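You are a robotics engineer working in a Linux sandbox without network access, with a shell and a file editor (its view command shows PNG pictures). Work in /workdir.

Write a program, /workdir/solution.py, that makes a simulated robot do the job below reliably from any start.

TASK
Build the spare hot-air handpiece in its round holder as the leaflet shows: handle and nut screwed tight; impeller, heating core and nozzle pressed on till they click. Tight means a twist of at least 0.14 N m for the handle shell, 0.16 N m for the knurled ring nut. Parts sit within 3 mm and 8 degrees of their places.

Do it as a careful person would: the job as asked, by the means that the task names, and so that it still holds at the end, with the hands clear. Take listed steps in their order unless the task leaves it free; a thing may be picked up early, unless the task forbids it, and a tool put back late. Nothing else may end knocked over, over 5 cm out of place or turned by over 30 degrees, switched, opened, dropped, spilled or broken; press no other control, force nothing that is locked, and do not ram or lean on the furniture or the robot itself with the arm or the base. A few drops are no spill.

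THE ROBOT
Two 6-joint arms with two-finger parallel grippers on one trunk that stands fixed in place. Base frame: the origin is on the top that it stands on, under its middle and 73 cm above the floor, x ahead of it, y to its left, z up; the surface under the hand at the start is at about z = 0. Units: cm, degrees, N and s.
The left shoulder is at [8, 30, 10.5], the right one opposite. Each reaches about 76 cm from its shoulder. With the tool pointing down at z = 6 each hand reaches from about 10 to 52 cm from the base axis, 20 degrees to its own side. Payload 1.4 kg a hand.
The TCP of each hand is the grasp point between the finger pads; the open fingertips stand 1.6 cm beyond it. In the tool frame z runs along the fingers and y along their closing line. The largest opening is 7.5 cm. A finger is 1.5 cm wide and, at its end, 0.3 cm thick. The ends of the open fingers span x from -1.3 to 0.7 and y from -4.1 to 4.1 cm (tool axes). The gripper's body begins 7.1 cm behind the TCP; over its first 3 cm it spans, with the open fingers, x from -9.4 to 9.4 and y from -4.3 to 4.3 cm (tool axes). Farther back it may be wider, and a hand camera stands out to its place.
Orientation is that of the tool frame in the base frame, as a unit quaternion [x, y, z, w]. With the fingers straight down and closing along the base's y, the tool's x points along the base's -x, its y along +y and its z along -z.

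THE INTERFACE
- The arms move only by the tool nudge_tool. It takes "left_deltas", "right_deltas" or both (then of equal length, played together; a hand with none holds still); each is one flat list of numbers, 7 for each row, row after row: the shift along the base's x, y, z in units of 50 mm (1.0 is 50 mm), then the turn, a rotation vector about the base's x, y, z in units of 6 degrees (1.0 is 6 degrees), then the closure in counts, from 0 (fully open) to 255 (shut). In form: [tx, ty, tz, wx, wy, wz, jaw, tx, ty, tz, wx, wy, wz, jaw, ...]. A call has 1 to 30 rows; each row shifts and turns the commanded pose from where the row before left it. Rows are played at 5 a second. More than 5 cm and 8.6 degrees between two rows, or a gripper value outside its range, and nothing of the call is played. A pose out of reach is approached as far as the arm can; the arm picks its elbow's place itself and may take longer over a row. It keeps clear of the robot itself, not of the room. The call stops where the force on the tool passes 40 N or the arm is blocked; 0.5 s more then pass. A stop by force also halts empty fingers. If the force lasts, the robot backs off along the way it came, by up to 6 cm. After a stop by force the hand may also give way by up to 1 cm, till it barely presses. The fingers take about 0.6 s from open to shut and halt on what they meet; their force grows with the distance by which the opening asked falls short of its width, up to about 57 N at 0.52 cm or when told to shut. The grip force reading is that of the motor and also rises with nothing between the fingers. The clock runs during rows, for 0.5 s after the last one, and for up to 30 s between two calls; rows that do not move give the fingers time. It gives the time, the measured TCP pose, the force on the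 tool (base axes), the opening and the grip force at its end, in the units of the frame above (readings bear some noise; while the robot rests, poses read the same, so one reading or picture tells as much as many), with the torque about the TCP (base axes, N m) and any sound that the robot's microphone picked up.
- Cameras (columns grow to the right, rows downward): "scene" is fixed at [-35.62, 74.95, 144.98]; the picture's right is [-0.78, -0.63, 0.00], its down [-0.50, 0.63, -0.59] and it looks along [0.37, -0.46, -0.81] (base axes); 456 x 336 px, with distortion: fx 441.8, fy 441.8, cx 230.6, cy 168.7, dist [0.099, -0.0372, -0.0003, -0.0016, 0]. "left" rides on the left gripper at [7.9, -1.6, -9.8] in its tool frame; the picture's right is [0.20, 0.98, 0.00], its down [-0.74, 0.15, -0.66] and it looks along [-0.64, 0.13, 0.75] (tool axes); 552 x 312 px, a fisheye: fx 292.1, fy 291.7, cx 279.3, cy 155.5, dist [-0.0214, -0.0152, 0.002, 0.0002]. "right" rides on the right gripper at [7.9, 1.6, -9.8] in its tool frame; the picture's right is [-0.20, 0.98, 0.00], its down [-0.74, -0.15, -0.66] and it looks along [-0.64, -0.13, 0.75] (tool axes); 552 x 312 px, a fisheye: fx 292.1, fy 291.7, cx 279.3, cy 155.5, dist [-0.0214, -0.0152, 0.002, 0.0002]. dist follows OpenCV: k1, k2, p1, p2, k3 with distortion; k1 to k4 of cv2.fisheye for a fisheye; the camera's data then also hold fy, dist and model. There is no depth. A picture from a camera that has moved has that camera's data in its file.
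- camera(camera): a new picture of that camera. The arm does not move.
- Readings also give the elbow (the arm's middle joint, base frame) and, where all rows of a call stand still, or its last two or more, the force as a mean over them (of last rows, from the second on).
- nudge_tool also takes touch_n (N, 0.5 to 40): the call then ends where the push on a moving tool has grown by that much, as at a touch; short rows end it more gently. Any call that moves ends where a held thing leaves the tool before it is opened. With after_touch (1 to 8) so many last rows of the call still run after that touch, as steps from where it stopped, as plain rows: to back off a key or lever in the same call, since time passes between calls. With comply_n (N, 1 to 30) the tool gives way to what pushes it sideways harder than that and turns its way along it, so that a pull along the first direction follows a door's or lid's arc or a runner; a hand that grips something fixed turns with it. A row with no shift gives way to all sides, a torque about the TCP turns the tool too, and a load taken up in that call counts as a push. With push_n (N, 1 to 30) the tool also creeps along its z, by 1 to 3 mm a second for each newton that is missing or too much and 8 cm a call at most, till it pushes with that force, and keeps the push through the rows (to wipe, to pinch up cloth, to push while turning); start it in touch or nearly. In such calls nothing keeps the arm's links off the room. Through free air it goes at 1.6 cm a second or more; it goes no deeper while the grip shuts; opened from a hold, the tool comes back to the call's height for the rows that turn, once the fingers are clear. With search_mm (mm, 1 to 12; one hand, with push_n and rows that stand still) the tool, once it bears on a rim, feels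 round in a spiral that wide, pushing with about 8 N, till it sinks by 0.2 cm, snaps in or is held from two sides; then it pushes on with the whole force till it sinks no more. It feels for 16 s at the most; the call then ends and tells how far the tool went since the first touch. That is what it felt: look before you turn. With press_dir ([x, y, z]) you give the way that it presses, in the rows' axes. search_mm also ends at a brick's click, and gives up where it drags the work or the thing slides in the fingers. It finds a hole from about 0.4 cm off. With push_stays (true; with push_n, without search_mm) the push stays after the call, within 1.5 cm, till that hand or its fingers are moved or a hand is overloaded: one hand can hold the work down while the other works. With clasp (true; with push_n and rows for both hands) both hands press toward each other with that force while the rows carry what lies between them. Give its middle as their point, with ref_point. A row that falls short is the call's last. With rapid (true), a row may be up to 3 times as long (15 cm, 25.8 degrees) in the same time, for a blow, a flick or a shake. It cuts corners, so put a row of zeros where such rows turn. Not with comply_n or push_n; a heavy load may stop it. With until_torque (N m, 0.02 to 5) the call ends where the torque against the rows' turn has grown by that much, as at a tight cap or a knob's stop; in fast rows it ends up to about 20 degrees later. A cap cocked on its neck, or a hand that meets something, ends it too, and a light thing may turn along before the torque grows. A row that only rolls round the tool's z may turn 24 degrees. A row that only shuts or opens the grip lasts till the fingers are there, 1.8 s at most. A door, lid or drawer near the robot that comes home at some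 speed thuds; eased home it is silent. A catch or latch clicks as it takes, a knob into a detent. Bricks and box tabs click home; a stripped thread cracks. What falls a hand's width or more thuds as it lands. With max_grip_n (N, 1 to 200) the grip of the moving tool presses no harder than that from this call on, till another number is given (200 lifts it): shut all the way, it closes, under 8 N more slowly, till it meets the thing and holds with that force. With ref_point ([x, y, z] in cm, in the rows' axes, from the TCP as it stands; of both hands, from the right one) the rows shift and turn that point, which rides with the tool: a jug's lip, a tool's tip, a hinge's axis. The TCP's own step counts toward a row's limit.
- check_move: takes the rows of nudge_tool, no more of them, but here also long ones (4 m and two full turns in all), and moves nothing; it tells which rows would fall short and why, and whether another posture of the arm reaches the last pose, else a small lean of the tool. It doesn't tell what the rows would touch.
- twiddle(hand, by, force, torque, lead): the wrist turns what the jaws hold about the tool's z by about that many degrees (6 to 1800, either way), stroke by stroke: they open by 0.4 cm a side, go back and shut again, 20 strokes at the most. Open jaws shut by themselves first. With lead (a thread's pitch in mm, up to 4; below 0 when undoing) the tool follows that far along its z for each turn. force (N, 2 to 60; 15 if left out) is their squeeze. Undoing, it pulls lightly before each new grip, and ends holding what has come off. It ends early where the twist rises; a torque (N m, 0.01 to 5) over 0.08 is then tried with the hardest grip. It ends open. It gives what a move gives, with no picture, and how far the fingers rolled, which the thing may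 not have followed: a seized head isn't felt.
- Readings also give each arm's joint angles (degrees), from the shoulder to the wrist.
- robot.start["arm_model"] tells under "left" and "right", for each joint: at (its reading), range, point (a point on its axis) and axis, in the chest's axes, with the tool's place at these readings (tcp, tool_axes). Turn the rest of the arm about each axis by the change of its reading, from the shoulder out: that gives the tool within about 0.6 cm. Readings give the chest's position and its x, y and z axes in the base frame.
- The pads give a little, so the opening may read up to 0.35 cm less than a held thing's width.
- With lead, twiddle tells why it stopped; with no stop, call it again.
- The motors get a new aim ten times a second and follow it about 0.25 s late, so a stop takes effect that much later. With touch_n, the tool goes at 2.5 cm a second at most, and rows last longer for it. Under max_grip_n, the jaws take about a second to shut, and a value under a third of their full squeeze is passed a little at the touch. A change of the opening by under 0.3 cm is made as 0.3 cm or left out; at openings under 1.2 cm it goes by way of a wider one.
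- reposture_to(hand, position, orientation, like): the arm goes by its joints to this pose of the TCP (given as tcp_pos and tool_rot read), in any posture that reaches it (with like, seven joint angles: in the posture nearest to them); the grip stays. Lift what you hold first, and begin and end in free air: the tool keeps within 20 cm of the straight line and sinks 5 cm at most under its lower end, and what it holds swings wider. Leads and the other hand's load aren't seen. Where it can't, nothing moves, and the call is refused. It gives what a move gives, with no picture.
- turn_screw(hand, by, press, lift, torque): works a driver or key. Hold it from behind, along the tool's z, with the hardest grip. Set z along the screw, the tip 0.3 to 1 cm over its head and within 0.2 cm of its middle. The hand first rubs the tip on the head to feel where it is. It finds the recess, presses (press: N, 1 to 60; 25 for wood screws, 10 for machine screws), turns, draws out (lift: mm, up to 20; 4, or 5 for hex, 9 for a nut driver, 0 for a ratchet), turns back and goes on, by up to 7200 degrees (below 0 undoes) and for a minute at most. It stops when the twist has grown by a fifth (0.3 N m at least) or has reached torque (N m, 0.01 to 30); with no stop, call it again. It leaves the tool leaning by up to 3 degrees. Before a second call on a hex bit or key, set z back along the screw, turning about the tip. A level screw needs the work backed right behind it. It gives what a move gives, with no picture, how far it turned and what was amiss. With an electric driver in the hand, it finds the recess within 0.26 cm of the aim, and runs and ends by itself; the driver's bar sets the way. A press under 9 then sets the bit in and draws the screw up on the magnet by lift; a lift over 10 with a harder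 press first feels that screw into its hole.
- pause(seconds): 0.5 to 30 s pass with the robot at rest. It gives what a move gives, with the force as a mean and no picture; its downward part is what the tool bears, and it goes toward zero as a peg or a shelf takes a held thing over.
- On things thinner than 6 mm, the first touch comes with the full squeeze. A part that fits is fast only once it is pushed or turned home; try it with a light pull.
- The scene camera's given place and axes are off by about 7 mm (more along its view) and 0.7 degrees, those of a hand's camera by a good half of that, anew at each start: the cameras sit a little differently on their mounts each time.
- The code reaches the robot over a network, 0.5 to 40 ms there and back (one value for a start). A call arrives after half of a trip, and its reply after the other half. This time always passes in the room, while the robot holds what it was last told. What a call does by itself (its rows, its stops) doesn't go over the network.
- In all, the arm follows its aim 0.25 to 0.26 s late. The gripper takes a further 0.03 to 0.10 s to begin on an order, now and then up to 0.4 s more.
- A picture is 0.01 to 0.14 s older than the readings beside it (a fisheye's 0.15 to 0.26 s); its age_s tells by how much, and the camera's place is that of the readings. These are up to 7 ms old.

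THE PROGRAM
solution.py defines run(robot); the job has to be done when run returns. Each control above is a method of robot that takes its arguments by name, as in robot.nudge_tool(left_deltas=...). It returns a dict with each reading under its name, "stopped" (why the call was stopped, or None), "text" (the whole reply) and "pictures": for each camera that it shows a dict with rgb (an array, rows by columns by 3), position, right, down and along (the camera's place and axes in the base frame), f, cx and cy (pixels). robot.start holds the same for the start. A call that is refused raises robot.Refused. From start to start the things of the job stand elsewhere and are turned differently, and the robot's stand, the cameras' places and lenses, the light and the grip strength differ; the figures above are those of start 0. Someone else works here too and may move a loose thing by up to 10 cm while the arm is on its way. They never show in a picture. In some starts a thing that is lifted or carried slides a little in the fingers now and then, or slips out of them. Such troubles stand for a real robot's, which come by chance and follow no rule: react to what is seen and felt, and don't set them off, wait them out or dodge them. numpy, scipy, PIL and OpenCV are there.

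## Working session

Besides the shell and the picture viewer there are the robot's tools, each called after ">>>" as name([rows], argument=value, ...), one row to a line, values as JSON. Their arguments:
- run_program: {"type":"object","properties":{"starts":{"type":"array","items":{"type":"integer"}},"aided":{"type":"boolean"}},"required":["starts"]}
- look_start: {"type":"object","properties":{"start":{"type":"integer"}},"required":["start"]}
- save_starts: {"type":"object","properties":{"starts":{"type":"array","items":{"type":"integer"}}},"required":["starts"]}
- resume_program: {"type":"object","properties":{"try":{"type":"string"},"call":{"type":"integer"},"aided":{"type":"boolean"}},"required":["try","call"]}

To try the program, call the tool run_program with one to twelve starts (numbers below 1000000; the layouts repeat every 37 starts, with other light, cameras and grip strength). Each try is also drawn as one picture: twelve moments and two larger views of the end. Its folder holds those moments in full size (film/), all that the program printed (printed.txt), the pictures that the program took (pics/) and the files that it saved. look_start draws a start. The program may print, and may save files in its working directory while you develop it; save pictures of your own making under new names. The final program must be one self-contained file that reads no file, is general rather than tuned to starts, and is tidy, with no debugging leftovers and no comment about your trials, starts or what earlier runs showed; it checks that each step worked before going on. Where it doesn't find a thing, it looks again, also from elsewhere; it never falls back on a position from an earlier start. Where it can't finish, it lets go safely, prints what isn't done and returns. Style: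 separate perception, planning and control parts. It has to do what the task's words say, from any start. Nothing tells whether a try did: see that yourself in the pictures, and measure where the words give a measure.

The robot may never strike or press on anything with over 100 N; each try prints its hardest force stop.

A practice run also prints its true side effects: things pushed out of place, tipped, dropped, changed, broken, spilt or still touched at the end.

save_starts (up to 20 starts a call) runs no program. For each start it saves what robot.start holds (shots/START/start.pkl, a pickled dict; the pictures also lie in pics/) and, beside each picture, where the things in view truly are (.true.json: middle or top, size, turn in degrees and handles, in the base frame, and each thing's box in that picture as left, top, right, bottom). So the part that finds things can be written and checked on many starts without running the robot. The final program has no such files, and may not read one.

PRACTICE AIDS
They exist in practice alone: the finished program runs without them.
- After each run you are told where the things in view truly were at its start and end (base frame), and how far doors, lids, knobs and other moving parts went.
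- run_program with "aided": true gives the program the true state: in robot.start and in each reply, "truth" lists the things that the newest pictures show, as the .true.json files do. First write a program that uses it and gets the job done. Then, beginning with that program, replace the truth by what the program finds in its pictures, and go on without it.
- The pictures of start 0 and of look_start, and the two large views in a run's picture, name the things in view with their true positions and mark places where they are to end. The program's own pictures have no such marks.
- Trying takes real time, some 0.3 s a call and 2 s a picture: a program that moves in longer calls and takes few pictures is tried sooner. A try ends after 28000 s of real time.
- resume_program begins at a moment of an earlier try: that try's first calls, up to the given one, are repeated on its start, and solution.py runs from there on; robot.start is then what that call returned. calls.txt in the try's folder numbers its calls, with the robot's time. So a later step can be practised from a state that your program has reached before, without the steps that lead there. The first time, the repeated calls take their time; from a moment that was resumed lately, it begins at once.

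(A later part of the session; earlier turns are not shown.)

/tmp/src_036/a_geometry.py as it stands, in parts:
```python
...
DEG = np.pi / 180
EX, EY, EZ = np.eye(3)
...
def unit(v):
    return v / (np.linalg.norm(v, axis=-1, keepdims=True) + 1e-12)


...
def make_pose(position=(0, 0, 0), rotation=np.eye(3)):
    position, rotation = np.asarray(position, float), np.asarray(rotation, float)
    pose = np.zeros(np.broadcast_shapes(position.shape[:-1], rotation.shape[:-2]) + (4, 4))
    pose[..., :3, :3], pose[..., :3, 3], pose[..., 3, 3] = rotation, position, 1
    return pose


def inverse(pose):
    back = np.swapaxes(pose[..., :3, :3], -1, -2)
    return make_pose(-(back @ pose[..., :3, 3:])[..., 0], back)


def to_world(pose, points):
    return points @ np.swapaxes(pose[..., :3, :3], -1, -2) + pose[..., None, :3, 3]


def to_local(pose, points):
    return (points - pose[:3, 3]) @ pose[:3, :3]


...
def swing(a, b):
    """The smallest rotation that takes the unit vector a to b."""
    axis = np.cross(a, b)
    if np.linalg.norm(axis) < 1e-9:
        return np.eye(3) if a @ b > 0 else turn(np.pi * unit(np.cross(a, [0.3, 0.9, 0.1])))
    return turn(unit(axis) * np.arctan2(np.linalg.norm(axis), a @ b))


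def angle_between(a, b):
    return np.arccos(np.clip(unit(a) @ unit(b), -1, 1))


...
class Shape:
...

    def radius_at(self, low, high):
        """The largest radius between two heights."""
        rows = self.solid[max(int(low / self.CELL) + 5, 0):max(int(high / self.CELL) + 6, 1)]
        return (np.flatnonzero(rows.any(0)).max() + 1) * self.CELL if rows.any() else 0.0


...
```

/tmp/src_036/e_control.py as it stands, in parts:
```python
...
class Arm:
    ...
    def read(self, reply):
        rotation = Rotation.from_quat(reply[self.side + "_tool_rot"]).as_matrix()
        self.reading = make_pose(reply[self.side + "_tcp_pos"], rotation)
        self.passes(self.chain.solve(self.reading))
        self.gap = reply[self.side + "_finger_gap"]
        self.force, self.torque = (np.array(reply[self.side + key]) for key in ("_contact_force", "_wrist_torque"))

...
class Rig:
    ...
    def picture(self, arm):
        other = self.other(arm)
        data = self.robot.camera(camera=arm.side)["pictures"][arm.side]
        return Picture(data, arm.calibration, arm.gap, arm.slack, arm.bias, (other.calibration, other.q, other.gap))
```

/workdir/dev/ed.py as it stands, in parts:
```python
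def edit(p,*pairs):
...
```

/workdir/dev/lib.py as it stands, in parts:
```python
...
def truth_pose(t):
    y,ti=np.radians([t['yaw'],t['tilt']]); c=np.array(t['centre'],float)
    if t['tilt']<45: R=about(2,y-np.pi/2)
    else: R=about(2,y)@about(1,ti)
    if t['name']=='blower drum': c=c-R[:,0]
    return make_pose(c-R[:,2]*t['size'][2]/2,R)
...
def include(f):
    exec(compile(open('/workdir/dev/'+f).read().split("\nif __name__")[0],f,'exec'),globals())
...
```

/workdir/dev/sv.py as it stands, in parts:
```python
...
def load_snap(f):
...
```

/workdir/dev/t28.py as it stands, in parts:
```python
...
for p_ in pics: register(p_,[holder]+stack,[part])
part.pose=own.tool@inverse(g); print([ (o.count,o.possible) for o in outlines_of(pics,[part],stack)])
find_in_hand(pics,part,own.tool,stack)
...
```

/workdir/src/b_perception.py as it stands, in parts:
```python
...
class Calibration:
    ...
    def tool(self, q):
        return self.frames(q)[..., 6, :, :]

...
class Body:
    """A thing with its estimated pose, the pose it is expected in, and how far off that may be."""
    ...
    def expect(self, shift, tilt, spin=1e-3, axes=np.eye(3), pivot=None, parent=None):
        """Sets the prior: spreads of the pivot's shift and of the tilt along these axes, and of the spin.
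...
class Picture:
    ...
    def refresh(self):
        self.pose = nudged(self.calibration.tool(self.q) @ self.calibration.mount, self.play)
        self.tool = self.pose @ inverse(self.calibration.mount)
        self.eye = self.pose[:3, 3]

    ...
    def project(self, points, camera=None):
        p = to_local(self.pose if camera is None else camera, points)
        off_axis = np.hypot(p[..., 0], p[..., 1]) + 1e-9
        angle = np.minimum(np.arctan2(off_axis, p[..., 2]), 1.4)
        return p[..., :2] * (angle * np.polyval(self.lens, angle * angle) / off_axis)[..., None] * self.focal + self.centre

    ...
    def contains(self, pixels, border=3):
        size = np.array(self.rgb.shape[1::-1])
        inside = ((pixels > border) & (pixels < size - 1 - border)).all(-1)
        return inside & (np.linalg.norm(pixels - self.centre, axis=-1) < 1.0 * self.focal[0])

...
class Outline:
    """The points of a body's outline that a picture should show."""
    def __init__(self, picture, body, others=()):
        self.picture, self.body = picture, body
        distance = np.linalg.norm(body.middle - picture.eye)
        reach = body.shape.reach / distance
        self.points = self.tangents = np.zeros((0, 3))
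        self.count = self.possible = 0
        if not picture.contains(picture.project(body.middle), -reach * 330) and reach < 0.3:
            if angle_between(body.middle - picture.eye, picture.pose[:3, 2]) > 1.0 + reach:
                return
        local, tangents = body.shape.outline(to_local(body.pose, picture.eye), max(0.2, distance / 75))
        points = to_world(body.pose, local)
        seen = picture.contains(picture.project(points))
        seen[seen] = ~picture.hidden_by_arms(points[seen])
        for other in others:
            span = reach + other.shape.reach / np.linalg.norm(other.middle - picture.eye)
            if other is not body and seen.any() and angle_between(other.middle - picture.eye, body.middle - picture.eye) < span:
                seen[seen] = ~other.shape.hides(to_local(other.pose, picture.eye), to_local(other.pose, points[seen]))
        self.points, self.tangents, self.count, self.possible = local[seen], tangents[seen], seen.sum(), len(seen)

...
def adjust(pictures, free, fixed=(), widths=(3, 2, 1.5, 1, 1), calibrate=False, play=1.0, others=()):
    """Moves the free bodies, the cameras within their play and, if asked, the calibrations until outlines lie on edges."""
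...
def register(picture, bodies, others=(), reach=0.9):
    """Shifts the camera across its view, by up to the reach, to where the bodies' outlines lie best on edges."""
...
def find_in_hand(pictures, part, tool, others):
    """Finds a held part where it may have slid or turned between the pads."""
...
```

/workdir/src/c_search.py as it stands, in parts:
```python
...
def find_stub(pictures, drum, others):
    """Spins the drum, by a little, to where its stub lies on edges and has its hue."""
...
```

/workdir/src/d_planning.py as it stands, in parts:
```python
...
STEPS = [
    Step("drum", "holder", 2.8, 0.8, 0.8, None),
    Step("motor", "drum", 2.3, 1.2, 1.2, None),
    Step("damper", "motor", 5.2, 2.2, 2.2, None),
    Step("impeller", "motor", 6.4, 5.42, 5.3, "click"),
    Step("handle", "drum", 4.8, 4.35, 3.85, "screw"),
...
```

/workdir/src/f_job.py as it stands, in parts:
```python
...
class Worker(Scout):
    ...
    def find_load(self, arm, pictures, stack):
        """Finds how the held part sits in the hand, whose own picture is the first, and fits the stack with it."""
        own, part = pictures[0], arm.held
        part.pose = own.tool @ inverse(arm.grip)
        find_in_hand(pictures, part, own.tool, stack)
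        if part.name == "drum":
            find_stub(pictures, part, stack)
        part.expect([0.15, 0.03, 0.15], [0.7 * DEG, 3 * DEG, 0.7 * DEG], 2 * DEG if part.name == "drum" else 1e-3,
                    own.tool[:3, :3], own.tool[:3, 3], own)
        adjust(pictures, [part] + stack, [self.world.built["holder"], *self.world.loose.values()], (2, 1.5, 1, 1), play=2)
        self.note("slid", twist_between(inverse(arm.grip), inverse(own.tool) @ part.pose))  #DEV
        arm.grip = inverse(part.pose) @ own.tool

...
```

```bash
cd /workdir; sed -n 268,321p src/a_geometry.py; cat src/e_control.py
```

```text
    def __init__(self, profile, block=None, marks=None):
        self.profile, self.block, self.marks = np.array(profile, float), block, marks
        self.radius, self.height = self.profile.max(0)
        self.span = self.radius if block is None else np.linalg.norm(np.abs(block.bounds[:, :2]).max(0))
        self.reach = np.hypot(self.span, self.height / 2)
        solid = np.zeros((int(self.height / self.CELL) + 12, int(self.radius / self.CELL) + 8), np.uint8)
        cv2.fillPoly(solid, [np.round((self.profile / self.CELL + (0, 5)) * 16).astype(np.int32)], 1, shift=4)
        self.solid = cv2.erode(solid, np.ones((3, 3), np.uint8), borderValue=1).astype(bool)
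        deep = int((self.height - 0.45) / self.CELL) + 5
        solid[:deep] = np.maximum.accumulate(solid[:deep, ::-1], 1)[:, ::-1]
        self.apart = cv2.distanceTransform(1 - solid, cv2.DIST_L2, 5) * self.CELL

    def distance(self, points):
        """How far points are from the part. Its hollows count as solid, except just inside the top."""
        cell = np.stack([points[..., 2] / self.CELL + 5, np.hypot(points[..., 0], points[..., 1]) / self.CELL], -1)
        inside = np.clip(cell, 0, np.array(self.apart.shape) - 1)
        index = np.round(inside).astype(int)
        distance = np.hypot(self.apart[index[..., 0], index[..., 1]], np.linalg.norm(cell - inside, axis=-1) * self.CELL)
        return distance if self.block is None else np.minimum(distance, self.block.distance(points))

    def skin(self):
        """Points on the outside, about a centimetre apart."""
        spokes = heading(np.arange(10) * np.pi / 5)
        heights = np.linspace(0, self.height, int(self.height / 1.3) + 2)
        points = [self.radius_at(h - 0.1, h + 0.1) * spokes + h * EZ for h in heights]
        if self.block is not None:
            points.append(to_world(self.block.pose, box_corners(*[(-1, 1)] * 3) * self.block.half))
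        return np.vstack(points)

    def bulk(self):
        """Points spread evenly through the solid."""
        heights, radii = ((np.argwhere(self.solid) - (5, 0)) * self.CELL).T
        picks = np.searchsorted(np.cumsum(radii) / radii.sum(), np.linspace(0.01, 0.99, 80))
        return radii[picks, None] * heading(np.arange(80) * 2.4) + heights[picks, None] * EZ

    def hides(self, eye, points):
        """Whether the solid lies between the eye and the points (all in its own frame)."""
        ray = unit(eye - points)
        a = (ray[:, :2] ** 2).sum(1) + 1e-9
        b = (points[:, :2] * ray[:, :2]).sum(1) / a
        root = np.sqrt(np.maximum(b * b - ((points[:, :2] ** 2).sum(1) - self.radius ** 2) / a, 0))
        ends = (np.array([0, self.height]) - points[:, 2:]) / (ray[:, 2:] + 1e-9)
        near = np.maximum(np.maximum(-b - root, ends.min(1)), 0.03)
        far = np.minimum(np.minimum(-b + root, ends.max(1)), np.linalg.norm(eye - points, axis=1))
        hidden = far > near
        steps = near[hidden, None] + (far - near)[hidden, None] * np.linspace(0, 1, 48) ** 1.3
        p = points[hidden, None] + steps[..., None] * ray[hidden, None]
        rows = np.clip(p[..., 2] / self.CELL + 5.5, 0, len(self.solid) - 1).astype(int)
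        columns = np.minimum(np.hypot(p[..., 0], p[..., 1]) / self.CELL + 0.5, self.solid.shape[1] - 1).astype(int)
        hidden[hidden] = self.solid[rows, columns].any(1)
        return hidden



# ======================================================================================================================
# Control: the arms, and the job done with them
# ======================================================================================================================

class Setback(Exception):
    """A move or a step did not turn out as planned."""


class NoWay(Setback):
    """There is no free route."""


class Moved(Setback):
    """A part is not where it was last seen."""


TROUBLES = (Setback, ValueError, IndexError, cv2.error)  # the latter come of pictures or postures that give nothing to work on


class Arm:
    """One arm: its newest readings, and moves that aim at true poses."""

    BACKLASH = np.array([0.12, 0, 0, 0.05, 0.04, 0]) * DEG
    HELD_BACK = "the robot held it back"

    def __init__(self, rig, side):
        self.rig, self.side = rig, side
        chain = Chain(rig.robot.start["arm_model"][side], np.array([0, 0, rig.robot.start["chest position"][2]]))
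        self.chain, self.calibration = chain, Calibration(chain, side)
        self.motors, self.command, self.free_lead, self.slack = None, None, None, np.zeros(6)
        self.jaw, self.opening, self.bias = 0.0, OPEN_GAP, np.zeros(6)  # bias: how far the calibration is off hereabouts
        self.held, self.grip, self.engaged = None, None, False  # engaged: the fingers are round a part, or on their way there

    def read(self, reply):
        rotation = Rotation.from_quat(reply[self.side + "_tool_rot"]).as_matrix()
        self.reading = make_pose(reply[self.side + "_tcp_pos"], rotation)
        self.passes(self.chain.solve(self.reading))
        self.gap = reply[self.side + "_finger_gap"]
        self.force, self.torque = (np.array(reply[self.side + key]) for key in ("_contact_force", "_wrist_torque"))

    def passes(self, motors):
        """The joints trail their motors by the backlash, on the side that they came from."""
        if self.motors is not None:
            self.slack = np.clip(self.slack - (motors - self.motors), -self.BACKLASH, self.BACKLASH)
        self.motors = motors

    @property
    def q(self):
        return self.motors + self.slack

    @property
    def tool(self):
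        return self.calibration.tool(self.q)

    @property
    def lead(self):
        """How far the command is ahead of the motors: the joints are springs, so this is what pushes."""
        return self.command - self.motors

    @property
    def load(self):
        """The pose of the held part."""
        return self.tool @ inverse(self.grip)

    @property
    def slipped(self):
        return self.held is not None and self.gap < width_of(self.held.name) - 0.6

    @property
    def push(self):
        """The force with which the fingertips press down, counted from the last tare."""
        return (self.lead - self.free_lead) @ self.chain.levers(self.motors, EZ) / self.chain.softness(self.motors, EZ)

    def tare(self):
        self.free_lead = self.lead

    def lead_for(self, push):
        """The further lead that makes the fingertips press straight down with this force."""
        return push * self.chain.levers(self.motors, EZ) / self.chain.STIFFNESS

    def relax(self):
        """Takes off whatever push has built up since the last tare."""
        count = int(np.linalg.norm((self.lead - self.free_lead) * JOINT_LEVERS) / 1.5) + 1
        self.play([self.motors] * count, rests=1, lead=self.free_lead)

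    def play(self, postures, rests=0, lead=None, **options):
        """Plays one row for each posture, then so many rows at rest. The lead stays, or changes evenly to a new one."""
        leads = np.linspace(self.lead, self.lead if lead is None else lead, len(postures) + 1)
        commands = np.vstack([self.command, np.reshape(postures, (-1, 6)) + leads[1:]])
        commands = np.vstack([commands] + [commands[-1]] * rests)
        poses = self.chain.tool(commands)
        twists = [twist_between(a, b) for a, b in zip(poses, poses[1:])]
        for first in range(0, len(twists), 30):
            rows = [float(x) for twist in twists[first:first + 30] for x in (*twist[:3] / 5, *twist[3:] / (6 * DEG), self.jaw)]
            for posture in postures[first:first + 30][:-1]:
                self.passes(posture)
            reply = self.rig.call("nudge_tool", **{self.side + "_deltas": rows}, **options)
            self.command = self.motors if reply["stopped"] else commands[min(first + 30, len(twists))]
            if "out of reach" in reply["text"] and not reply["stopped"]:
                self.command = self.motors + leads[-1]
                return {**reply, "stopped": self.HELD_BACK}
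            if self.slipped:
                raise Setback(f"the {self.held.name} slipped out of the {self.side} hand")
            if reply["stopped"]:
                break
        return reply

    def follow(self, corners, speed=1.0):
        """Moves through these postures in free air, starting and ending gently. Gives one that the robot bars, or None."""
        self.bias = np.zeros(6)
        dense = np.vstack([between(a, b, 0.3) for a, b in zip([self.motors] + list(corners[1:-1]), corners[1:])])
        tools = self.chain.tool(dense)
        turns = np.linalg.norm(tools[1:, :3, :3] - tools[:-1, :3, :3], axis=(1, 2)) / np.sqrt(2)
        steps = np.maximum(np.linalg.norm(np.diff(tools[:, :3, 3], axis=0), axis=1) / 4.0, turns / (7.5 * DEG))
        length = np.r_[0, np.cumsum(steps + 1e-6)] / speed
        count = int(length[-1]) + 3
        pace = np.minimum(np.minimum(np.arange(count), np.arange(count)[::-1]) + 1, 3)
        stations = np.cumsum(pace) / pace.sum() * length[-1]
        reply = self.play(np.stack([np.interp(stations, length, joint) for joint in dense.T], 1), rests=2)
        if reply["stopped"] == self.HELD_BACK:
            return dense[min(way(dense, self.motors).argmin() + 12, len(dense) - 1)] if way(self.motors, dense[-1]) > 3 else None
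        if reply["stopped"]:
            raise Setback(f"the {self.side} arm was stopped on its way: {reply['stopped']}")
        return None

    def trace(self, tools, **options):
        """Moves the tool through these true poses, one a row."""
        postures = self.calibration.solve(np.array(tools)) - self.calibration.solve(self.tool) + self.motors
        if self.chain.room(postures).min() < min(0.5 * DEG, self.chain.room(self.motors) - 0.5 * DEG):
            raise Setback(f"a pose is out of the {self.side} arm's reach")
        return self.play(postures, **options)

    def slide(self, tool, step=1.5, **options):
        """Moves the tool straight to a true pose, by at most step a row."""
        start = self.tool
        twist = twist_between(start, tool)
        count = int(max(np.linalg.norm(twist[:3]) / step, np.linalg.norm(twist[3:]) / (5 * DEG))) + 1
        return self.trace([nudged(start, twist * (i + 1) / count) for i in range(count)], **options)

    def circle(self, centre, angle, step=7 * DEG, **options):
        """Takes the tool round an upright axis, by at most step a row."""
        angles = np.linspace(0, angle, int(abs(angle) / step) + 2)[1:]
        return self.trace(make_pose(centre, about(2, angles)) @ make_pose(-centre) @ self.tool, **options)

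    def settle(self, tool, tolerance=0.1, point=np.zeros(3), tries=8):
        """Corrects the pose until a point (tool axes) is within the tolerance of its place; height counts half."""
        lead = self.lead
        for _ in range(tries):
            now = self.tool
            miss = (to_world(tool, point) - to_world(now, point))[0] * (1, 1, 0.5)
            if np.linalg.norm(miss) < tolerance and np.linalg.norm(twist_between(now, tool)[3:]) < 0.5 * DEG + 4 * DEG * tolerance:
                return True
            if self.slide(tool)["stopped"] or way(lead, self.lead) > 1.5:
                break
        return False

    def open_to(self, gap):
        self.opening, self.jaw = gap, float(np.clip(255 * (1 - gap / OPEN_GAP), 0, 255))
        return self.play([], rests=2)

    def shut(self, force):
        self.jaw = 255.0
        return self.play([], rests=4, max_grip_n=force)


class Rig:
    """The robot: its two arms, their cameras, and the calls that reach it."""

    def __init__(self, robot):
        self.robot, self.clicked = robot, False
        self.arms = {side: Arm(self, side) for side in SIDES}
        for arm in self.arms.values():
            arm.read(robot.start)
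            arm.command = arm.motors
            arm.tare()
        self.calibrations = {side: arm.calibration for side, arm in self.arms.items()}

    def call(self, control, **arguments):
        try:
            reply = getattr(self.robot, control)(**arguments)
        except self.robot.Refused as refusal:
            raise Setback(f"a move was refused ({refusal})") from refusal
        for arm in self.arms.values():
            arm.read(reply)
        heard = " ".join(line for line in reply["text"].splitlines() if line.startswith("heard"))
        self.clicked |= "snap" in heard or "click" in heard
        return reply

    def other(self, arm):
        return self.arms[SIDES[arm.side == SIDES[0]]]

    def picture(self, arm):
        other = self.other(arm)
        data = self.robot.camera(camera=arm.side)["pictures"][arm.side]
        return Picture(data, arm.calibration, arm.gap, arm.slack, arm.bias, (other.calibration, other.q, other.gap))
```

```bash
cd /workdir; export OMP_NUM_THREADS=1 OPENBLAS_NUM_THREADS=1; cp -r src /tmp/src_037; cat > dev/t29.py <<'E'
exec(open('/workdir/dev/lib.py').read()); include('sv.py')
LIM=[0]
_init=Outline.__init__
def init(self,picture,body,others=()):
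    _init(self,picture,body,others)
    if LIM[0] and body.parent is picture and self.count:
        eye,s,p=to_local(body.pose,picture.eye),body.shape,self.points; eye=eye.reshape(3)
        if 0<eye[2]-s.height<LIM[0]*np.hypot(*eye[:2]):
            top=(p[:,2]>s.height-0.15)&(np.abs(self.tangents[:,2])<0.01); r=np.hypot(*p[:,:2].T)
            keep=~top|((r>s.radius_at(s.height-0.04,s.height)-0.1)&(p[:,:2]@eye[:2]<0))
            self.points,self.tangents,self.count=p[keep],self.tangents[keep],keep.sum(); USED[0]=1
USED=[0]
Outline.__init__=init
def run(f,lim,upright):
    LIM[0]=lim
    st,cal,pics,W=load_snap(f); pics=pics[:2]; n=st['body'][0]; own=pics[0]; T=st['truth']; tp=truth_pose(T[n])
    if T[n]['tilt']>40: return None
    grip=st['arms'][own.calibration.side][4]; p=own.tool@inverse(grip)
    a=own.tool[:3,1]; ax=EZ-a*(a@EZ)+a*(a@p[:3,2]); piv=to_world(own.tool,0.8*EZ)[0]
    p0=make_pose(piv,swing(p[:3,2],unit(ax)))@make_pose(-piv)@p
    for p_ in pics: p_.play=np.zeros(6); p_.refresh()
    holder,*stack=W.built.values(); part=Body(n,p0); g=inverse(p0)@own.tool
    for p_ in pics: register(p_,[holder]+stack,[part])
    part.pose=own.tool@inverse(g); part.parent=own
    find_in_hand(pics,part,own.tool,stack)
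    if n=='drum': find_stub(pics,part,stack)
    part.expect([0.15, 0.03, 0.15], [0.7 * DEG, 3 * DEG, 0.7 * DEG], 2 * DEG if n == "drum" else 1e-3, own.tool[:3, :3], own.tool[:3, 3], own)
    adjust(pics,[part]+stack,[holder,*W.loose.values()],(2,1.5,1,1),play=2)
    g=W.built[[s for s in STEPS if s.name==n][0].guide]
    if g.name=='holder': return None
    tg=truth_pose(T['drum'])
    e=(part.middle-np.array(T[n]['centre']))-(g.foot-tg[:3,3])*(1,1,0)
    return np.linalg.norm(e[:2])*10,np.degrees(angle_between(part.axis,EZ))-T[n]['tilt'],T[n]['tilt']
R=[]
for d in sorted(glob.glob('runs/03[567]_start*'))[int(sys.argv[1])::2]:
    prev=None
    for f in sorted(glob.glob(d+'/s*_meas*.pkl')):
        n=f.split('_')[-1][:-4]
        if n==prev: continue
        prev=n; USED[0]=0
        b=run(f,0.35,0)
        if b is None or not USED[0]: continue
        a=run(f,0,0); R.append([a[0],b[0],abs(a[1]),abs(b[1])])
        if abs(a[0]-b[0])>0.4 or abs(a[1]-b[1])>1: print(f[5:],'true',a[2],'old %.1fmm %.1f  new %.1fmm %.1f'%(a[:2]+b[:2]),flush=True)
print(len(R),np.percentile(R,[50,90,100],axis=0).T)
E
(python dev/t29.py 0 > /tmp/o0 2>&1 &  python dev/t29.py 1 > /tmp/o1 2>&1; wait); cat /tmp/o0 /tmp/o1
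```

```text
035_start1/s0395_meas_sleeve.pkl true 0 old 0.4mm 3.2  new 0.3mm 1.5
035_start3/s0408_meas_sleeve.pkl true 0 old 0.7mm 3.4  new 0.6mm 1.8
035_start5/s0789_meas_nut.pkl true 1 old 1.4mm 0.8  new 2.0mm 1.9
035_start8/s0368_meas_sleeve.pkl true 1 old 0.1mm 1.1  new 0.1mm -0.7
035_start8/s0515_meas_mica.pkl true 0 old 0.7mm 3.6  new 0.8mm 0.5
035_start8/s0641_meas_nut.pkl true 1 old 1.3mm -0.3  new 1.0mm 1.1
035_start8/s0800_meas_guard.pkl true 0 old 0.8mm 3.4  new 0.8mm 0.2
036_start0/s0585_meas_mica.pkl true 1 old 1.6mm 8.8  new 0.8mm 0.4
036_start14/s0764_meas_nut.pkl true 3 old 1.3mm 0.5  new 1.6mm -1.8
036_start16/s0755_meas_nut.pkl true 1 old 1.3mm 0.1  new 1.9mm 1.6
036_start18/s0796_meas_nut.pkl true 1 old 1.5mm -0.3  new 1.7mm 1.1
036_start18/s1026_meas_nozzle.pkl true 1 old 0.8mm 4.3  new 2.6mm 7.2
036_start43/s0726_meas_nut.pkl true 1 old 0.6mm -0.2  new 0.5mm 1.8
036_start46/s0514_meas_sleeve.pkl true 1 old 0.4mm 3.8  new 0.3mm 0.7
036_start46/s0816_meas_nut.pkl true 1 old 0.4mm -0.6  new 0.6mm 1.6
037_start41/s0548_meas_mica.pkl true 0 old 2.3mm 10.1  new 1.2mm 0.6
037_start41/s0837_meas_nut.pkl true 0 old 1.1mm 0.3  new 1.1mm 2.0
037_start48/s0731_meas_nut.pkl true 1 old 1.3mm -0.1  new 1.9mm 1.4
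037_start48/s0871_meas_guard.pkl true 3 old 7.4mm -1.6  new 7.7mm 3.4
64 [[ 0.87  1.82  7.41]
 [ 0.89  1.98  7.66]
 [ 0.75  3.32 10.14]
 [ 0.9   1.83  7.24]]
035_start11/s0773_meas_nut.pkl true 2 old 3.3mm 3.5  new 3.6mm 0.3
035_start13/s0430_meas_sleeve.pkl true 1 old 0.6mm 1.2  new 0.5mm -0.4
035_start2/s0390_meas_sleeve.pkl true 1 old 0.3mm 0.8  new 0.4mm -0.9
035_start2/s0555_meas_mica.pkl true 1 old 0.8mm 3.7  new 0.6mm -0.2
035_start4/s0388_meas_sleeve.pkl true 1 old 1.3mm 2.3  new 1.3mm 0.5
035_start4/s0586_meas_mica.pkl true 0 old 1.6mm 9.5  new 0.8mm 2.5
035_start7/s0738_meas_nut.pkl true 1 old 1.6mm -0.4  new 1.6mm 1.0
035_start9/s0387_meas_sleeve.pkl true 1 old 2.6mm 4.8  new 2.3mm 1.0
036_start10/s0737_meas_nut.pkl true 1 old 1.3mm 0.2  new 1.3mm 1.4
036_start10/s1006_meas_nozzle.pkl true 1 old 0.6mm 3.0  new 0.9mm 1.6
036_start17/s0740_meas_nut.pkl true 0 old 1.2mm 0.5  new 1.2mm 2.9
036_start17/s0885_meas_guard.pkl true 1 old 0.4mm -0.6  new 0.4mm 0.6
036_start19/s0702_meas_nut.pkl true 0 old 1.2mm 0.1  new 1.1mm 3.2
036_start44/s0744_meas_nut.pkl true 1 old 0.9mm -0.5  new 0.9mm 2.2
036_start44/s0969_meas_nozzle.pkl true 1 old 1.2mm 2.8  new 1.0mm 1.6
036_start53/s0724_meas_nut.pkl true 1 old 0.8mm 1.0  new 3.4mm 1.9
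66 [[0.72 1.65 3.3 ]
 [0.73 1.87 3.6 ]
 [0.61 2.85 9.48]
 [0.71 2.33 3.22]]
```

```bash
cd /workdir; export OMP_NUM_THREADS=1 OPENBLAS_NUM_THREADS=1; cat dev/ed.py; cat > /tmp/e.py <<'E'
exec(open('dev/ed.py').read())
edit('a_geometry.py',('''    def radius_at(self, low, high):
''','''    def run_together(self, eye, points):
        """Which points lie on a tube's top that is seen nearly edge on, so that they blend with its far, outer rim."""
        tube_top = self.radius_at(self.height - 0.04, self.height) > self.radius - 0.1
        edge_on = 0 < eye[2] - self.height < 0.35 * np.hypot(eye[0], eye[1])
        far_rim = (np.hypot(*points[:, :2].T) > self.radius - 0.1) & (points[:, :2] @ eye[:2] < 0)
        return (tube_top and edge_on) & (points[:, 2] > self.height - 0.13) & ~far_rim

    def radius_at(self, low, high):
'''))
edit('b_perception.py',('''        seen = picture.contains(picture.project(points))
''','''        seen = picture.contains(picture.project(points))
        if body.parent is picture:
            seen &= ~body.shape.run_together(to_local(body.pose, picture.eye), local)
'''))
edit('f_job.py',('''        part.pose = own.tool @ inverse(arm.grip)
        find_in_hand''','''        part.pose, part.parent = own.tool @ inverse(arm.grip), own
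        find_in_hand'''))
E
python /tmp/e.py; grep -n "def to_local" -A6 src/a_geometry.py; grep -n "def to_world" -A6 src/a_geometry.py
sed -i 's/part.pose=own.tool@inverse(g); print/part.pose=own.tool@inverse(g); part.parent=own; print/' dev/t28.py; python dev/t28.py runs/037_start41/s0548_meas_mica.pkl;  python dev/t28.py runs/035_start4/s0586_meas_mica.pkl; python dev/t28.py runs/036_start0/s0525_meas_core.pkl;  python dev/mk.py dev/full.py
```

```text
def edit(p,*pairs):
    p='/workdir/src/'+p; s=open(p).read()
    for a,b in pairs:
        if isinstance(a,tuple):
            i=s.index(a[0]); j=s.index(a[1],i); s=s[:i]+b+s[j:]
        else:
            assert s.count(a)==1,(p,a,s.count(a)); s=s.replace(a,b)
    open(p,'w').write(s)
77:def to_local(pose, points):
78-    return (points - pose[:3, 3]) @ pose[:3, :3]
79-
80-
81-def shifted(pose, shift):
82-    return make_pose(pose[..., :3, 3] + shift, pose[..., :3, :3])
83-
73:def to_world(pose, points):
74-    return points @ np.swapaxes(pose[..., :3, :3], -1, -2) + pose[..., None, :3, 3]
75-
76-
77-def to_local(pose, points):
78-    return (points - pose[:3, 3]) @ pose[:3, :3]
79-
fit tilt 10.163165905118039 true 0.00011459665254114654
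[(np.int64(38), 120), (np.int64(14), 36)]
now tilt 2.4991875729155266 [-0.27 -0.12 -0.08]
after adjust 0.7220130918777223 [-0.33 -0.1  -0.05]
[(0.369, np.int64(67), 0.15), (0.364, np.int64(14), 0.22)]
[(0.636, np.int64(40), 0.8), (0.726, np.int64(15), 0.92)]
[np.float64(13.628076843970016), np.float64(31.754749965023112)]
fit tilt 9.357017110828687 true 0.00011459665254114654
[(np.int64(43), 120), (np.int64(15), 36)]
now tilt 1.7940456434039935 [-0.22 -0.06 -0.09]
after adjust 1.5825304640408584 [-0.28 -0.12 -0.03]
[(0.378, np.int64(70), 0.25), (0.405, np.int64(15), 0.28)]
[(0.612, np.int64(44), 0.65), (0.69, np.int64(16), 0.91)]
[np.float64(12.897401603893934), np.float64(31.65796714276804)]
fit tilt 14.575757168113647 true 0.00011459665254114654
[(np.int64(114), 131), (np.int64(67), 77)]
now tilt 14.18127693789339 [0.97 0.99 0.62]
after adjust 14.54123657617591 [0.99 0.96 0.65]
[(0.105, np.int64(114), 0.24), (-0.057, np.int64(67), 0.13)]
[(0.404, np.int64(88), 0.62), (0.512, np.int64(67), 0.81)]
[np.float64(13.809298794892685), np.float64(25.8630917709777)]
```

>>> run_program(starts=[51,54,55,56,74,76,77,79,85], aided=true)

```text
start 51: the program ran to its end; ended at 1459 s after 1019 calls; force stops 0; side effects: none; picture: runs/038_start51/film.png
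truly, at the start (base frame, cm): blower drum middle [14.4, 11.7, 2.0], turned 44.0 degrees; blower motor middle [23.3, 15.9, 2.6], turned 25.0 degrees; yellow damper ring middle [24.2, 9.9, 1.4], turned -24.0 degrees; blue grip sleeve middle [25.1, -3.2, 2.5], turned -24.0 degrees; red trim ring middle [15.9, -0.5, 0.6], turned 154.0 degrees; mica sleeve middle [43.0, -15.1, 2.5], turned 62.0 degrees; steel barrel middle [35.0, -37.4, 3.7], turned 69.0 degrees; orange insulating ring middle [42.5, -8.7, 0.4], turned 0.0 degrees; perforated heat guard middle [5.0, -15.5, 1.6], turned -34.0 degrees; white impeller middle [44.7, 16.7, 0.7], turned -3.0 degrees; handle shell middle [32.1, 22.8, 2.3], turned -30.0 degrees; ceramic heating core middle [40.9, 5.0, 0.9], turned 39.0 degrees; knurled ring nut middle [17.2, -24.9, 1.4], turned -169.0 degrees; brass nozzle middle [28.4, -16.4, 1.1], turned -169.0 degrees; scrap tray middle [26.5, -46.5, 0.9], turned -90.0 degrees; leaflet middle [59.6, -9.7, 13.3], turned -91.0 degrees
truly, at the end (base frame, cm): blower drum middle [32.0, -6.0, 2.8], turned -92.0 degrees; blue grip sleeve middle [33.0, -6.1, 10.9], turned -25.0 degrees; red trim ring middle [33.0, -6.1, 14.0], turned 125.0 degrees; steel barrel middle [33.0, -6.0, 19.7], turned 131.0 degrees; perforated heat guard middle [33.1, -6.1, 19.3], turned 42.0 degrees; handle shell middle [33.0, -6.1, 10.4], turned -62.0 degrees; knurled ring nut middle [33.0, -6.1, 16.3], turned -86.0 degrees; brass nozzle middle [33.0, -6.0, 24.1], turned 124.0 degrees; scrap tray middle [26.5, -46.5, 0.9], turned -90.0 degrees; new blue charging board middle [23.0, -57.5, 1.8], turned -90.0 degrees; white rest block middle [23.0, -57.5, 0.7], turned -90.0 degrees; leaflet middle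 [49.4, -57.0, 13.3], turned -90.0 degrees; orange back cover middle [19.5, -67.5, 3.4], turned -90.0 degrees; ribbed zoom ring middle [23.5, 74.0, 1.0], turned -90.0 degrees; leaflet middle [59.6, -9.7, 13.3], turned -91.0 degrees
Trying again, as a part is not where it was.
Trying again, as a part is not where it was.

start 54: the program ran to its end; ended at 1292 s after 906 calls; force stops 0; side effects: none; picture: runs/038_start54/film.png
truly, at the start (base frame, cm): blower drum middle [22.4, 7.7, 2.0], turned 118.0 degrees; blower motor middle [32.3, 22.7, 2.6], turned -95.0 degrees; yellow damper ring middle [10.4, 10.2, 1.4], turned 156.0 degrees; blue grip sleeve middle [41.7, 23.1, 2.5], turned 138.0 degrees; red trim ring middle [26.4, 20.4, 0.6], turned -106.0 degrees; mica sleeve middle [41.4, -18.7, 2.5], turned -91.0 degrees; steel barrel middle [21.5, -21.0, 3.7], turned 137.0 degrees; orange insulating ring middle [20.5, -5.4, 0.4], turned 168.0 degrees; perforated heat guard middle [29.4, -6.8, 1.6], turned -104.0 degrees; white impeller middle [29.3, 31.3, 0.7], turned 152.0 degrees; handle shell middle [38.1, 12.0, 2.3], turned -28.0 degrees; ceramic heating core middle [42.7, -0.9, 0.9], turned 24.0 degrees; knurled ring nut middle [28.6, -14.0, 1.4], turned 38.0 degrees; brass nozzle middle [37.0, -10.0, 1.1], turned 164.0 degrees; scrap tray middle [26.5, -36.5, 0.9], turned -90.0 degrees; leaflet middle [49.5, -47.0, 13.3], turned -90.0 degrees
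truly, at the end (base frame, cm): blower drum middle [31.9, 4.0, 2.8], turned -92.0 degrees; blue grip sleeve middle [33.0, 3.9, 10.9], turned 106.0 degrees; red trim ring middle [33.0, 3.9, 14.0], turned -123.0 degrees; steel barrel middle [33.0, 3.9, 19.7], turned 165.0 degrees; perforated heat guard middle [33.0, 3.9, 19.3], turned -106.0 degrees; handle shell middle [33.0, 3.9, 10.4], turned 13.0 degrees; knurled ring nut middle [33.0, 3.9, 16.3], turned 57.0 degrees; brass nozzle middle [33.0, 3.9, 24.1], turned 52.0 degrees; scrap tray middle [26.5, -36.5, 0.9], turned -90.0 degrees; new blue charging board middle [23.0, -47.5, 1.8], turned -90.0 degrees; white rest block middle [23.0, -47.5, 0.7], turned -90.0 degrees; leaflet middle [49.5, -47.0, 13.3], turned -90.0 degrees; orange back cover middle [19.5, -57.5, 3.4], turned -90.0 degrees
Trying again, as the nozzle has shifted.

start 55: the program ran to its end; ended at 1320 s after 918 calls; force stops 0; side effects: none; picture: runs/038_start55/film.png
truly, at the start (base frame, cm): blower drum middle [35.9, 27.9, 2.0], turned 86.0 degrees; blower motor middle [13.3, 0.7, 2.6], turned 58.0 degrees; yellow damper ring middle [23.6, 2.0, 1.4], turned -65.0 degrees; blue grip sleeve middle [25.3, 22.5, 2.5], turned 71.0 degrees; red trim ring middle [36.8, 3.9, 0.6], turned -136.0 degrees; mica sleeve middle [35.6, 10.7, 2.5], turned -11.0 degrees; steel barrel middle [24.2, -6.3, 3.7], turned 138.0 degrees; orange insulating ring middle [15.9, -10.2, 0.4], turned 98.0 degrees; perforated heat guard middle [42.6, -9.7, 1.6], turned 6.0 degrees; white impeller middle [34.7, -15.2, 0.7], turned 147.0 degrees; handle shell middle [49.1, 23.6, 2.3], turned -120.0 degrees; ceramic heating core middle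 [22.2, -13.4, 0.9], turned -105.0 degrees; knurled ring nut middle [34.9, -25.8, 1.4], turned 72.0 degrees; brass nozzle middle [15.1, -32.9, 1.1], turned 88.0 degrees; scrap tray middle [26.5, -46.5, 0.9], turned -90.0 degrees; leaflet middle [59.0, -9.8, 13.3], turned -83.0 degrees
truly, at the end (base frame, cm): blower drum middle [32.0, -6.0, 2.8], turned -92.0 degrees; blue grip sleeve middle [33.1, -6.1, 10.9], turned 56.0 degrees; red trim ring middle [33.0, -6.1, 14.0], turned -152.0 degrees; steel barrel middle [33.1, -6.0, 19.7], turned 151.0 degrees; perforated heat guard middle [33.1, -6.0, 19.3], turned -9.0 degrees; handle shell middle [33.0, -6.1, 10.4], turned -77.0 degrees; knurled ring nut middle [33.0, -6.1, 16.3], turned 123.0 degrees; brass nozzle middle [33.1, -6.0, 24.1], turned 108.0 degrees; scrap tray middle [26.5, -46.5, 0.9], turned -90.0 degrees; new blue charging board middle [23.0, -57.5, 1.8], turned -90.0 degrees; white rest block middle [23.0, -57.5, 0.7], turned -90.0 degrees; leaflet middle [49.4, -57.0, 13.3], turned -90.0 degrees; orange back cover middle [19.5, -67.5, 3.4], turned -90.0 degrees; leaflet middle [59.0, -9.8, 13.3], turned -83.0 degrees

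start 56: the program ran to its end; ended at 1386 s after 959 calls; force stops 0; side effects: none; picture: runs/038_start56/film.png
truly, at the start (base frame, cm): blower drum middle [17.1, 8.9, 2.0], turned -168.0 degrees; blower motor middle [19.2, -6.2, 2.6], turned 26.0 degrees; yellow damper ring middle [17.2, 35.8, 1.4], turned -102.0 degrees; blue grip sleeve middle [24.5, 37.8, 2.5], turned -127.0 degrees; red trim ring middle [44.3, 2.1, 0.6], turned -27.0 degrees; mica sleeve middle [11.8, -12.4, 2.5], turned 38.0 degrees; steel barrel middle [36.8, -10.9, 3.7], turned 58.0 degrees; orange insulating ring middle [39.8, 9.9, 0.4], turned -64.0 degrees; perforated heat guard middle [10.2, -4.0, 1.6], turned -161.0 degrees; white impeller middle [38.2, 38.1, 0.7], turned -86.0 degrees; handle shell middle [39.2, 20.4, 2.3], turned -27.0 degrees; ceramic heating core middle [36.4, 0.3, 0.9], turned 132.0 degrees; knurled ring nut middle [28.8, 5.0, 1.4], turned -149.0 degrees; brass nozzle middle [26.5, -6.5, 1.1], turned 114.0 degrees; leaflet middle [49.4, -37.0, 13.3], turned -90.0 degrees; scrap tray middle [26.5, -26.5, 0.9], turned -90.0 degrees
truly, at the end (base frame, cm): blower drum middle [31.9, 14.0, 2.8], turned -92.0 degrees; blue grip sleeve middle [33.0, 13.9, 10.9], turned 162.0 degrees; red trim ring middle [33.0, 13.9, 14.0], turned -40.0 degrees; steel barrel middle [33.0, 13.9, 19.7], turned 89.0 degrees; perforated heat guard middle [33.0, 13.9, 19.3], turned 149.0 degrees; handle shell middle [33.0, 13.9, 10.4], turned -78.0 degrees; knurled ring nut middle [33.0, 13.9, 16.3], turned -127.0 degrees; brass nozzle middle [33.0, 13.9, 24.1], turned -127.0 degrees; new blue charging board middle [23.0, -37.5, 1.8], turned -90.0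 degrees; white rest block middle [23.0, -37.5, 0.7], turned -90.0 degrees; orange back cover middle [19.5, -47.5, 3.4], turned -90.0 degrees; scrap tray middle [26.5, -26.5, 0.9], turned -90.0 degrees; leaflet middle [49.4, -37.0, 13.3], turned -90.0 degrees; green round cell middle [24.2, -69.6, 3.7], turned -90.0 degrees; green round cell middle [19.8, -69.6, 3.7], turned -90.0 degrees; leaflet middle [61.3, 21.6, 13.3], turned -85.0 degrees
Trying again, as a part is not where it was.
Trying again, as the guard slipped out of the left hand.

start 74: the program ran to its end; ended at 1346 s after 947 calls; force stops 0; side effects: none; picture: runs/038_start74/film.png
truly, at the start (base frame, cm): blower drum middle [13.0, 15.9, 2.0], turned 21.0 degrees; blower motor middle [29.8, 1.2, 2.6], turned -61.0 degrees; yellow damper ring middle [24.5, 24.3, 1.4], turned -28.0 degrees; blue grip sleeve middle [21.4, 15.4, 2.5], turned -143.0 degrees; red trim ring middle [36.3, 26.1, 0.6], turned -143.0 degrees; mica sleeve middle [19.6, -37.4, 2.5], turned -176.0 degrees; steel barrel middle [20.9, -7.7, 3.7], turned 54.0 degrees; orange insulating ring middle [25.5, -13.9, 0.4], turned -173.0 degrees; perforated heat guard middle [44.6, -15.0, 1.6], turned -43.0 degrees; white impeller middle [40.2, 18.6, 0.7], turned 34.0 degrees; handle shell middle [40.7, -2.6, 2.3], turned -96.0 degrees; ceramic heating core middle [20.0, -1.5, 0.9], turned 19.0 degrees; knurled ring nut middle [36.8, -19.7, 1.4], turned -105.0 degrees; brass nozzle middle [16.8, -18.9, 1.1], turned 75.0 degrees; scrap tray middle [26.5, -46.5, 0.9], turned -90.0 degrees; leaflet middle [49.4, -57.0, 13.3], turned -90.0 degrees
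truly, at the end (base frame, cm): blower drum middle [32.0, -6.0, 2.8], turned -92.0 degrees; blue grip sleeve middle [33.0, -6.1, 10.9], turned -172.0 degrees; red trim ring middle [33.1, -6.0, 14.0], turned 173.0 degrees; steel barrel middle [33.1, -6.0, 19.7], turned 71.0 degrees; perforated heat guard middle [33.1, -6.1, 19.3], turned -15.0 degrees; handle shell middle [33.1, -6.1, 10.4], turned 118.0 degrees; knurled ring nut middle [33.1, -6.1, 16.3], turned -70.0 degrees; brass nozzle middle [33.1, -6.0, 24.1], turned -8.0 degrees; scrap tray middle [26.5, -46.5, 0.9], turned -90.0 degrees; new blue charging board middle [23.0, -57.5, 1.8], turned -90.0 degrees; white rest block middle [23.0, -57.5, 0.7], turned -90.0 degrees; leaflet middle [49.4, -57.0, 13.3], turned -90.0 degrees; orange back cover middle [19.5, -67.5, 3.4], turned -90.0 degrees; ribbed zoom ring middle [23.5, 74.0, 1.0], turned -90.0 degrees
Trying again, as a part is not where it was.

start 76: the program ran to its end; ended at 1603 s after 1077 calls; force stops 0; side effects: none; picture: runs/038_start76/film.png
truly, at the start (base frame, cm): blower drum middle [45.0, 26.5, 2.0], turned 13.0 degrees; blower motor middle [42.3, 35.3, 2.6], turned 116.0 degrees; yellow damper ring middle [34.3, 44.8, 1.4], turned -46.0 degrees; blue grip sleeve middle [41.2, 56.2, 2.5], turned -21.0 degrees; red trim ring middle [13.1, 49.0, 0.6], turned 153.0 degrees; mica sleeve middle [21.0, 18.6, 2.5], turned 5.0 degrees; steel barrel middle [7.7, 12.2, 3.7], turned -74.0 degrees; orange insulating ring middle [20.4, 23.6, 0.4], turned 160.0 degrees; perforated heat guard middle [15.4, 9.4, 1.6], turned -160.0 degrees; white impeller middle [36.7, 32.6, 0.7], turned -72.0 degrees; handle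 shell middle [24.6, 47.1, 2.3], turned 89.0 degrees; ceramic heating core middle [29.5, 35.7, 0.9], turned -27.0 degrees; knurled ring nut middle [28.2, -3.1, 1.4], turned -15.0 degrees; brass nozzle middle [36.9, 11.5, 1.1], turned -160.0 degrees; leaflet middle [49.4, -27.0, 13.3], turned -90.0 degrees; new blue charging board middle [23.0, -27.5, 1.8], turned -90.0 degrees
truly, at the end (base frame, cm): blower drum middle [32.0, 24.0, 2.8], turned -92.0 degrees; blue grip sleeve middle [33.0, 23.9, 10.9], turned -66.0 degrees; red trim ring middle [33.0, 23.9, 14.0], turned 48.0 degrees; steel barrel middle [33.0, 23.9, 19.7], turned 41.0 degrees; perforated heat guard middle [33.0, 23.9, 19.3], turned -144.0 degrees; handle shell middle [33.0, 23.9, 10.4], turned 14.0 degrees; knurled ring nut middle [33.0, 23.9, 16.3], turned 50.0 degrees; brass nozzle middle [33.0, 23.9, 24.1], turned -169.0 degrees; orange back cover middle [19.5, -37.5, 3.4], turned -90.0 degrees; new blue charging board middle [23.0, -27.5, 1.8], turned -90.0 degrees; white rest block middle [23.0, -27.5, 0.7], turned -90.0 degrees; leaflet middle [49.4, -27.0, 13.3], turned -90.0 degrees; green round cell middle [24.2, -59.6, 3.7], turned -90.0 degrees; green round cell middle [19.8, -59.6, 3.7], turned -90.0 degrees; scrap tray middle [26.5, -16.5, 0.9], turned -90.0 degrees; wooden cell block middle [22.0, -64.0, 0.8], turned -90.0 degrees
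Trying again, as the barrel slipped out of the left hand.
Trying again, as a part is not where it was.

start 77: the program ran to its end; ended at 1369 s after 934 calls; force stops 0; side effects: none; picture: runs/038_start77/film.png
truly, at the start (base frame, cm): blower drum middle [32.8, 39.2, 2.0], turned 34.0 degrees; blower motor middle [31.3, 23.6, 2.6], turned -134.0 degrees; yellow damper ring middle [24.1, 12.4, 1.4], turned 128.0 degrees; blue grip sleeve middle [40.5, 20.4, 2.5], turned 6.0 degrees; red trim ring middle [16.0, 28.4, 0.6], turned 155.0 degrees; mica sleeve middle [23.4, -17.3, 2.5], turned -113.0 degrees; orange insulating ring middle [35.6, -4.6, 0.4], turned 98.0 degrees; perforated heat guard middle [22.4, 21.1, 1.6], turned -135.0 degrees; white impeller middle [38.5, 48.4, 0.7], turned 85.0 degrees; handle shell middle [17.8, 38.9, 2.3], turned -152.0 degrees; ceramic heating core middle [34.5, 1.9, 0.9], turned 1.0 degrees; knurled ring nut middle [38.3, 6.7, 1.4], turned -84.0 degrees; brass nozzle middle [13.6, -7.4, 1.1], turned 123.0 degrees; leaflet middle [49.4, -37.0, 13.3], turned -90.0 degrees; scrap tray middle [26.5, -26.5, 0.9], turned -90.0 degrees; leaflet middle [59.7, 21.8, 13.3], turned -85.0 degrees
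truly, at the end (base frame, cm): blower drum middle [32.0, 14.0, 2.8], turned -92.0 degrees; blue grip sleeve middle [33.0, 13.9, 10.9], turned 7.0 degrees; red trim ring middle [33.0, 14.0, 14.0], turned -159.0 degrees; steel barrel middle [33.0, 13.9, 19.7], turned -32.0 degrees; perforated heat guard middle [33.0, 14.0, 19.3], turned -180.0 degrees; handle shell middle [33.0, 13.9, 10.4], turned 46.0 degrees; knurled ring nut middle [33.0, 13.9, 16.3], turned -138.0 degrees; brass nozzle middle [33.0, 13.9, 24.1], turned -117.0 degrees; new blue charging board middle [23.0, -37.5, 1.8], turned -90.0 degrees; white rest block middle [23.0, -37.5, 0.7], turned -90.0 degrees; orange back cover middle [19.5, -47.5, 3.4], turned -90.0 degrees; scrap tray middle [26.5, -26.5, 0.9], turned -90.0 degrees; leaflet middle [49.4, -37.0, 13.3], turned -90.0 degrees; green round cell middle [24.2, -69.6, 3.7], turned -90.0 degrees; leaflet middle [59.7, 21.8, 13.3], turned -85.0 degrees; green round cell middle [19.8, -69.6, 3.7], turned -90.0 degrees

start 79: the program ran to its end; ended at 1382 s after 945 calls; force stops 0; side effects: none; picture: runs/038_start79/film.png
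truly, at the start (base frame, cm): blower drum middle [58.9, 30.3, 2.0], turned 138.0 degrees; blower motor middle [23.6, 34.4, 2.6], turned 151.0 degrees; yellow damper ring middle [21.2, -1.2, 1.4], turned 39.0 degrees; blue grip sleeve middle [43.0, 28.6, 2.5], turned 50.0 degrees; red trim ring middle [31.6, -9.7, 0.6], turned -94.0 degrees; mica sleeve middle [41.8, -11.1, 2.5], turned -69.0 degrees; steel barrel middle [20.4, -25.4, 3.7], turned 91.0 degrees; orange insulating ring middle [34.7, -15.9, 0.4], turned -127.0 degrees; perforated heat guard middle [19.6, 14.4, 1.6], turned -166.0 degrees; white impeller middle [42.3, 8.3, 0.7], turned -28.0 degrees; handle shell middle [28.0, 21.2, 2.3], turned -86.0 degrees; ceramic heating core middle [24.2, -18.9, 0.9], turned -168.0 degrees; knurled ring nut middle [23.9, -10.0, 1.4], turned 152.0 degrees; brass nozzle middle [35.4, -24.1, 1.1], turned -5.0 degrees; scrap tray middle [26.5, -36.5, 0.9], turned -90.0 degrees; leaflet middle [49.4, -47.0, 13.3], turned -90.0 degrees
truly, at the end (base frame, cm): blower drum middle [32.0, 4.0, 2.8], turned -92.0 degrees; blue grip sleeve middle [33.0, 4.0, 10.9], turned 7.0 degrees; red trim ring middle [33.0, 4.0, 14.0], turned -75.0 degrees; steel barrel middle [33.0, 4.0, 19.7], turned 122.0 degrees; perforated heat guard middle [33.0, 4.0, 19.3], turned 166.0 degrees; handle shell middle [33.0, 4.0, 10.4], turned -48.0 degrees; knurled ring nut middle [33.0, 4.0, 16.3], turned 158.0 degrees; brass nozzle middle [33.0, 4.0, 24.1], turned 12.0 degrees; scrap tray middle [26.5, -36.5, 0.9], turned -90.0 degrees; new blue charging board middle [23.0, -47.5, 1.8], turned -90.0 degrees; white rest block middle [23.0, -47.5, 0.7], turned -90.0 degrees; leaflet middle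 [49.4, -47.0, 13.3], turned -90.0 degrees; orange back cover middle [19.5, -57.5, 3.4], turned -90.0 degrees
Trying again, as a part is not where it was.

start 85: the program ran to its end; ended at 1392 s after 1020 calls; force stops 0; side effects: none; picture: runs/038_start85/film.png
truly, at the start (base frame, cm): blower drum middle [15.1, 15.5, 2.0], turned 100.0 degrees; blower motor middle [35.1, 32.1, 2.6], turned -165.0 degrees; yellow damper ring middle [33.5, 42.1, 1.4], turned -152.0 degrees; blue grip sleeve middle [21.3, 4.1, 2.5], turned 59.0 degrees; red trim ring middle [34.7, 16.7, 0.6], turned 91.0 degrees; mica sleeve middle [29.3, -22.8, 2.5], turned -86.0 degrees; steel barrel middle [14.7, -22.6, 3.7], turned -146.0 degrees; orange insulating ring middle [43.8, 5.3, 0.4], turned -7.0 degrees; perforated heat guard middle [26.7, -8.2, 1.6], turned 80.0 degrees; white impeller middle [18.3, -7.6, 0.7], turned -131.0 degrees; handle shell middle [19.0, 31.9, 2.3], turned 115.0 degrees; ceramic heating core middle [43.6, -20.1, 0.9], turned 109.0 degrees; knurled ring nut middle [43.4, -4.2, 1.4], turned 163.0 degrees; brass nozzle middle [36.9, -27.9, 1.1], turned 3.0 degrees; scrap tray middle [26.5, -36.5, 0.9], turned -90.0 degrees; leaflet middle [49.9, -47.0, 13.3], turned -91.0 degrees
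truly, at the end (base frame, cm): blower drum middle [32.0, 4.0, 2.8], turned -92.0 degrees; blue grip sleeve middle [33.0, 3.9, 10.9], turned 55.0 degrees; red trim ring middle [33.0, 4.0, 14.0], turned 73.0 degrees; steel barrel middle [33.0, 3.9, 19.7], turned -107.0 degrees; perforated heat guard middle [33.1, 4.0, 19.3], turned 76.0 degrees; handle shell middle [33.0, 3.9, 10.4], turned -47.0 degrees; knurled ring nut middle [33.0, 3.9, 16.3], turned 165.0 degrees; brass nozzle middle [33.0, 4.0, 24.1], turned 86.0 degrees; scrap tray middle [26.5, -36.5, 0.9], turned -90.0 degrees; new blue charging board middle [23.0, -47.5, 1.8], turned -90.0 degrees; white rest block middle [23.0, -47.5, 0.7], turned -90.0 degrees; leaflet middle [49.9, -47.0, 13.3], turned -91.0 degrees; orange back cover middle [19.5, -57.5, 3.4], turned -90.0 degrees
```

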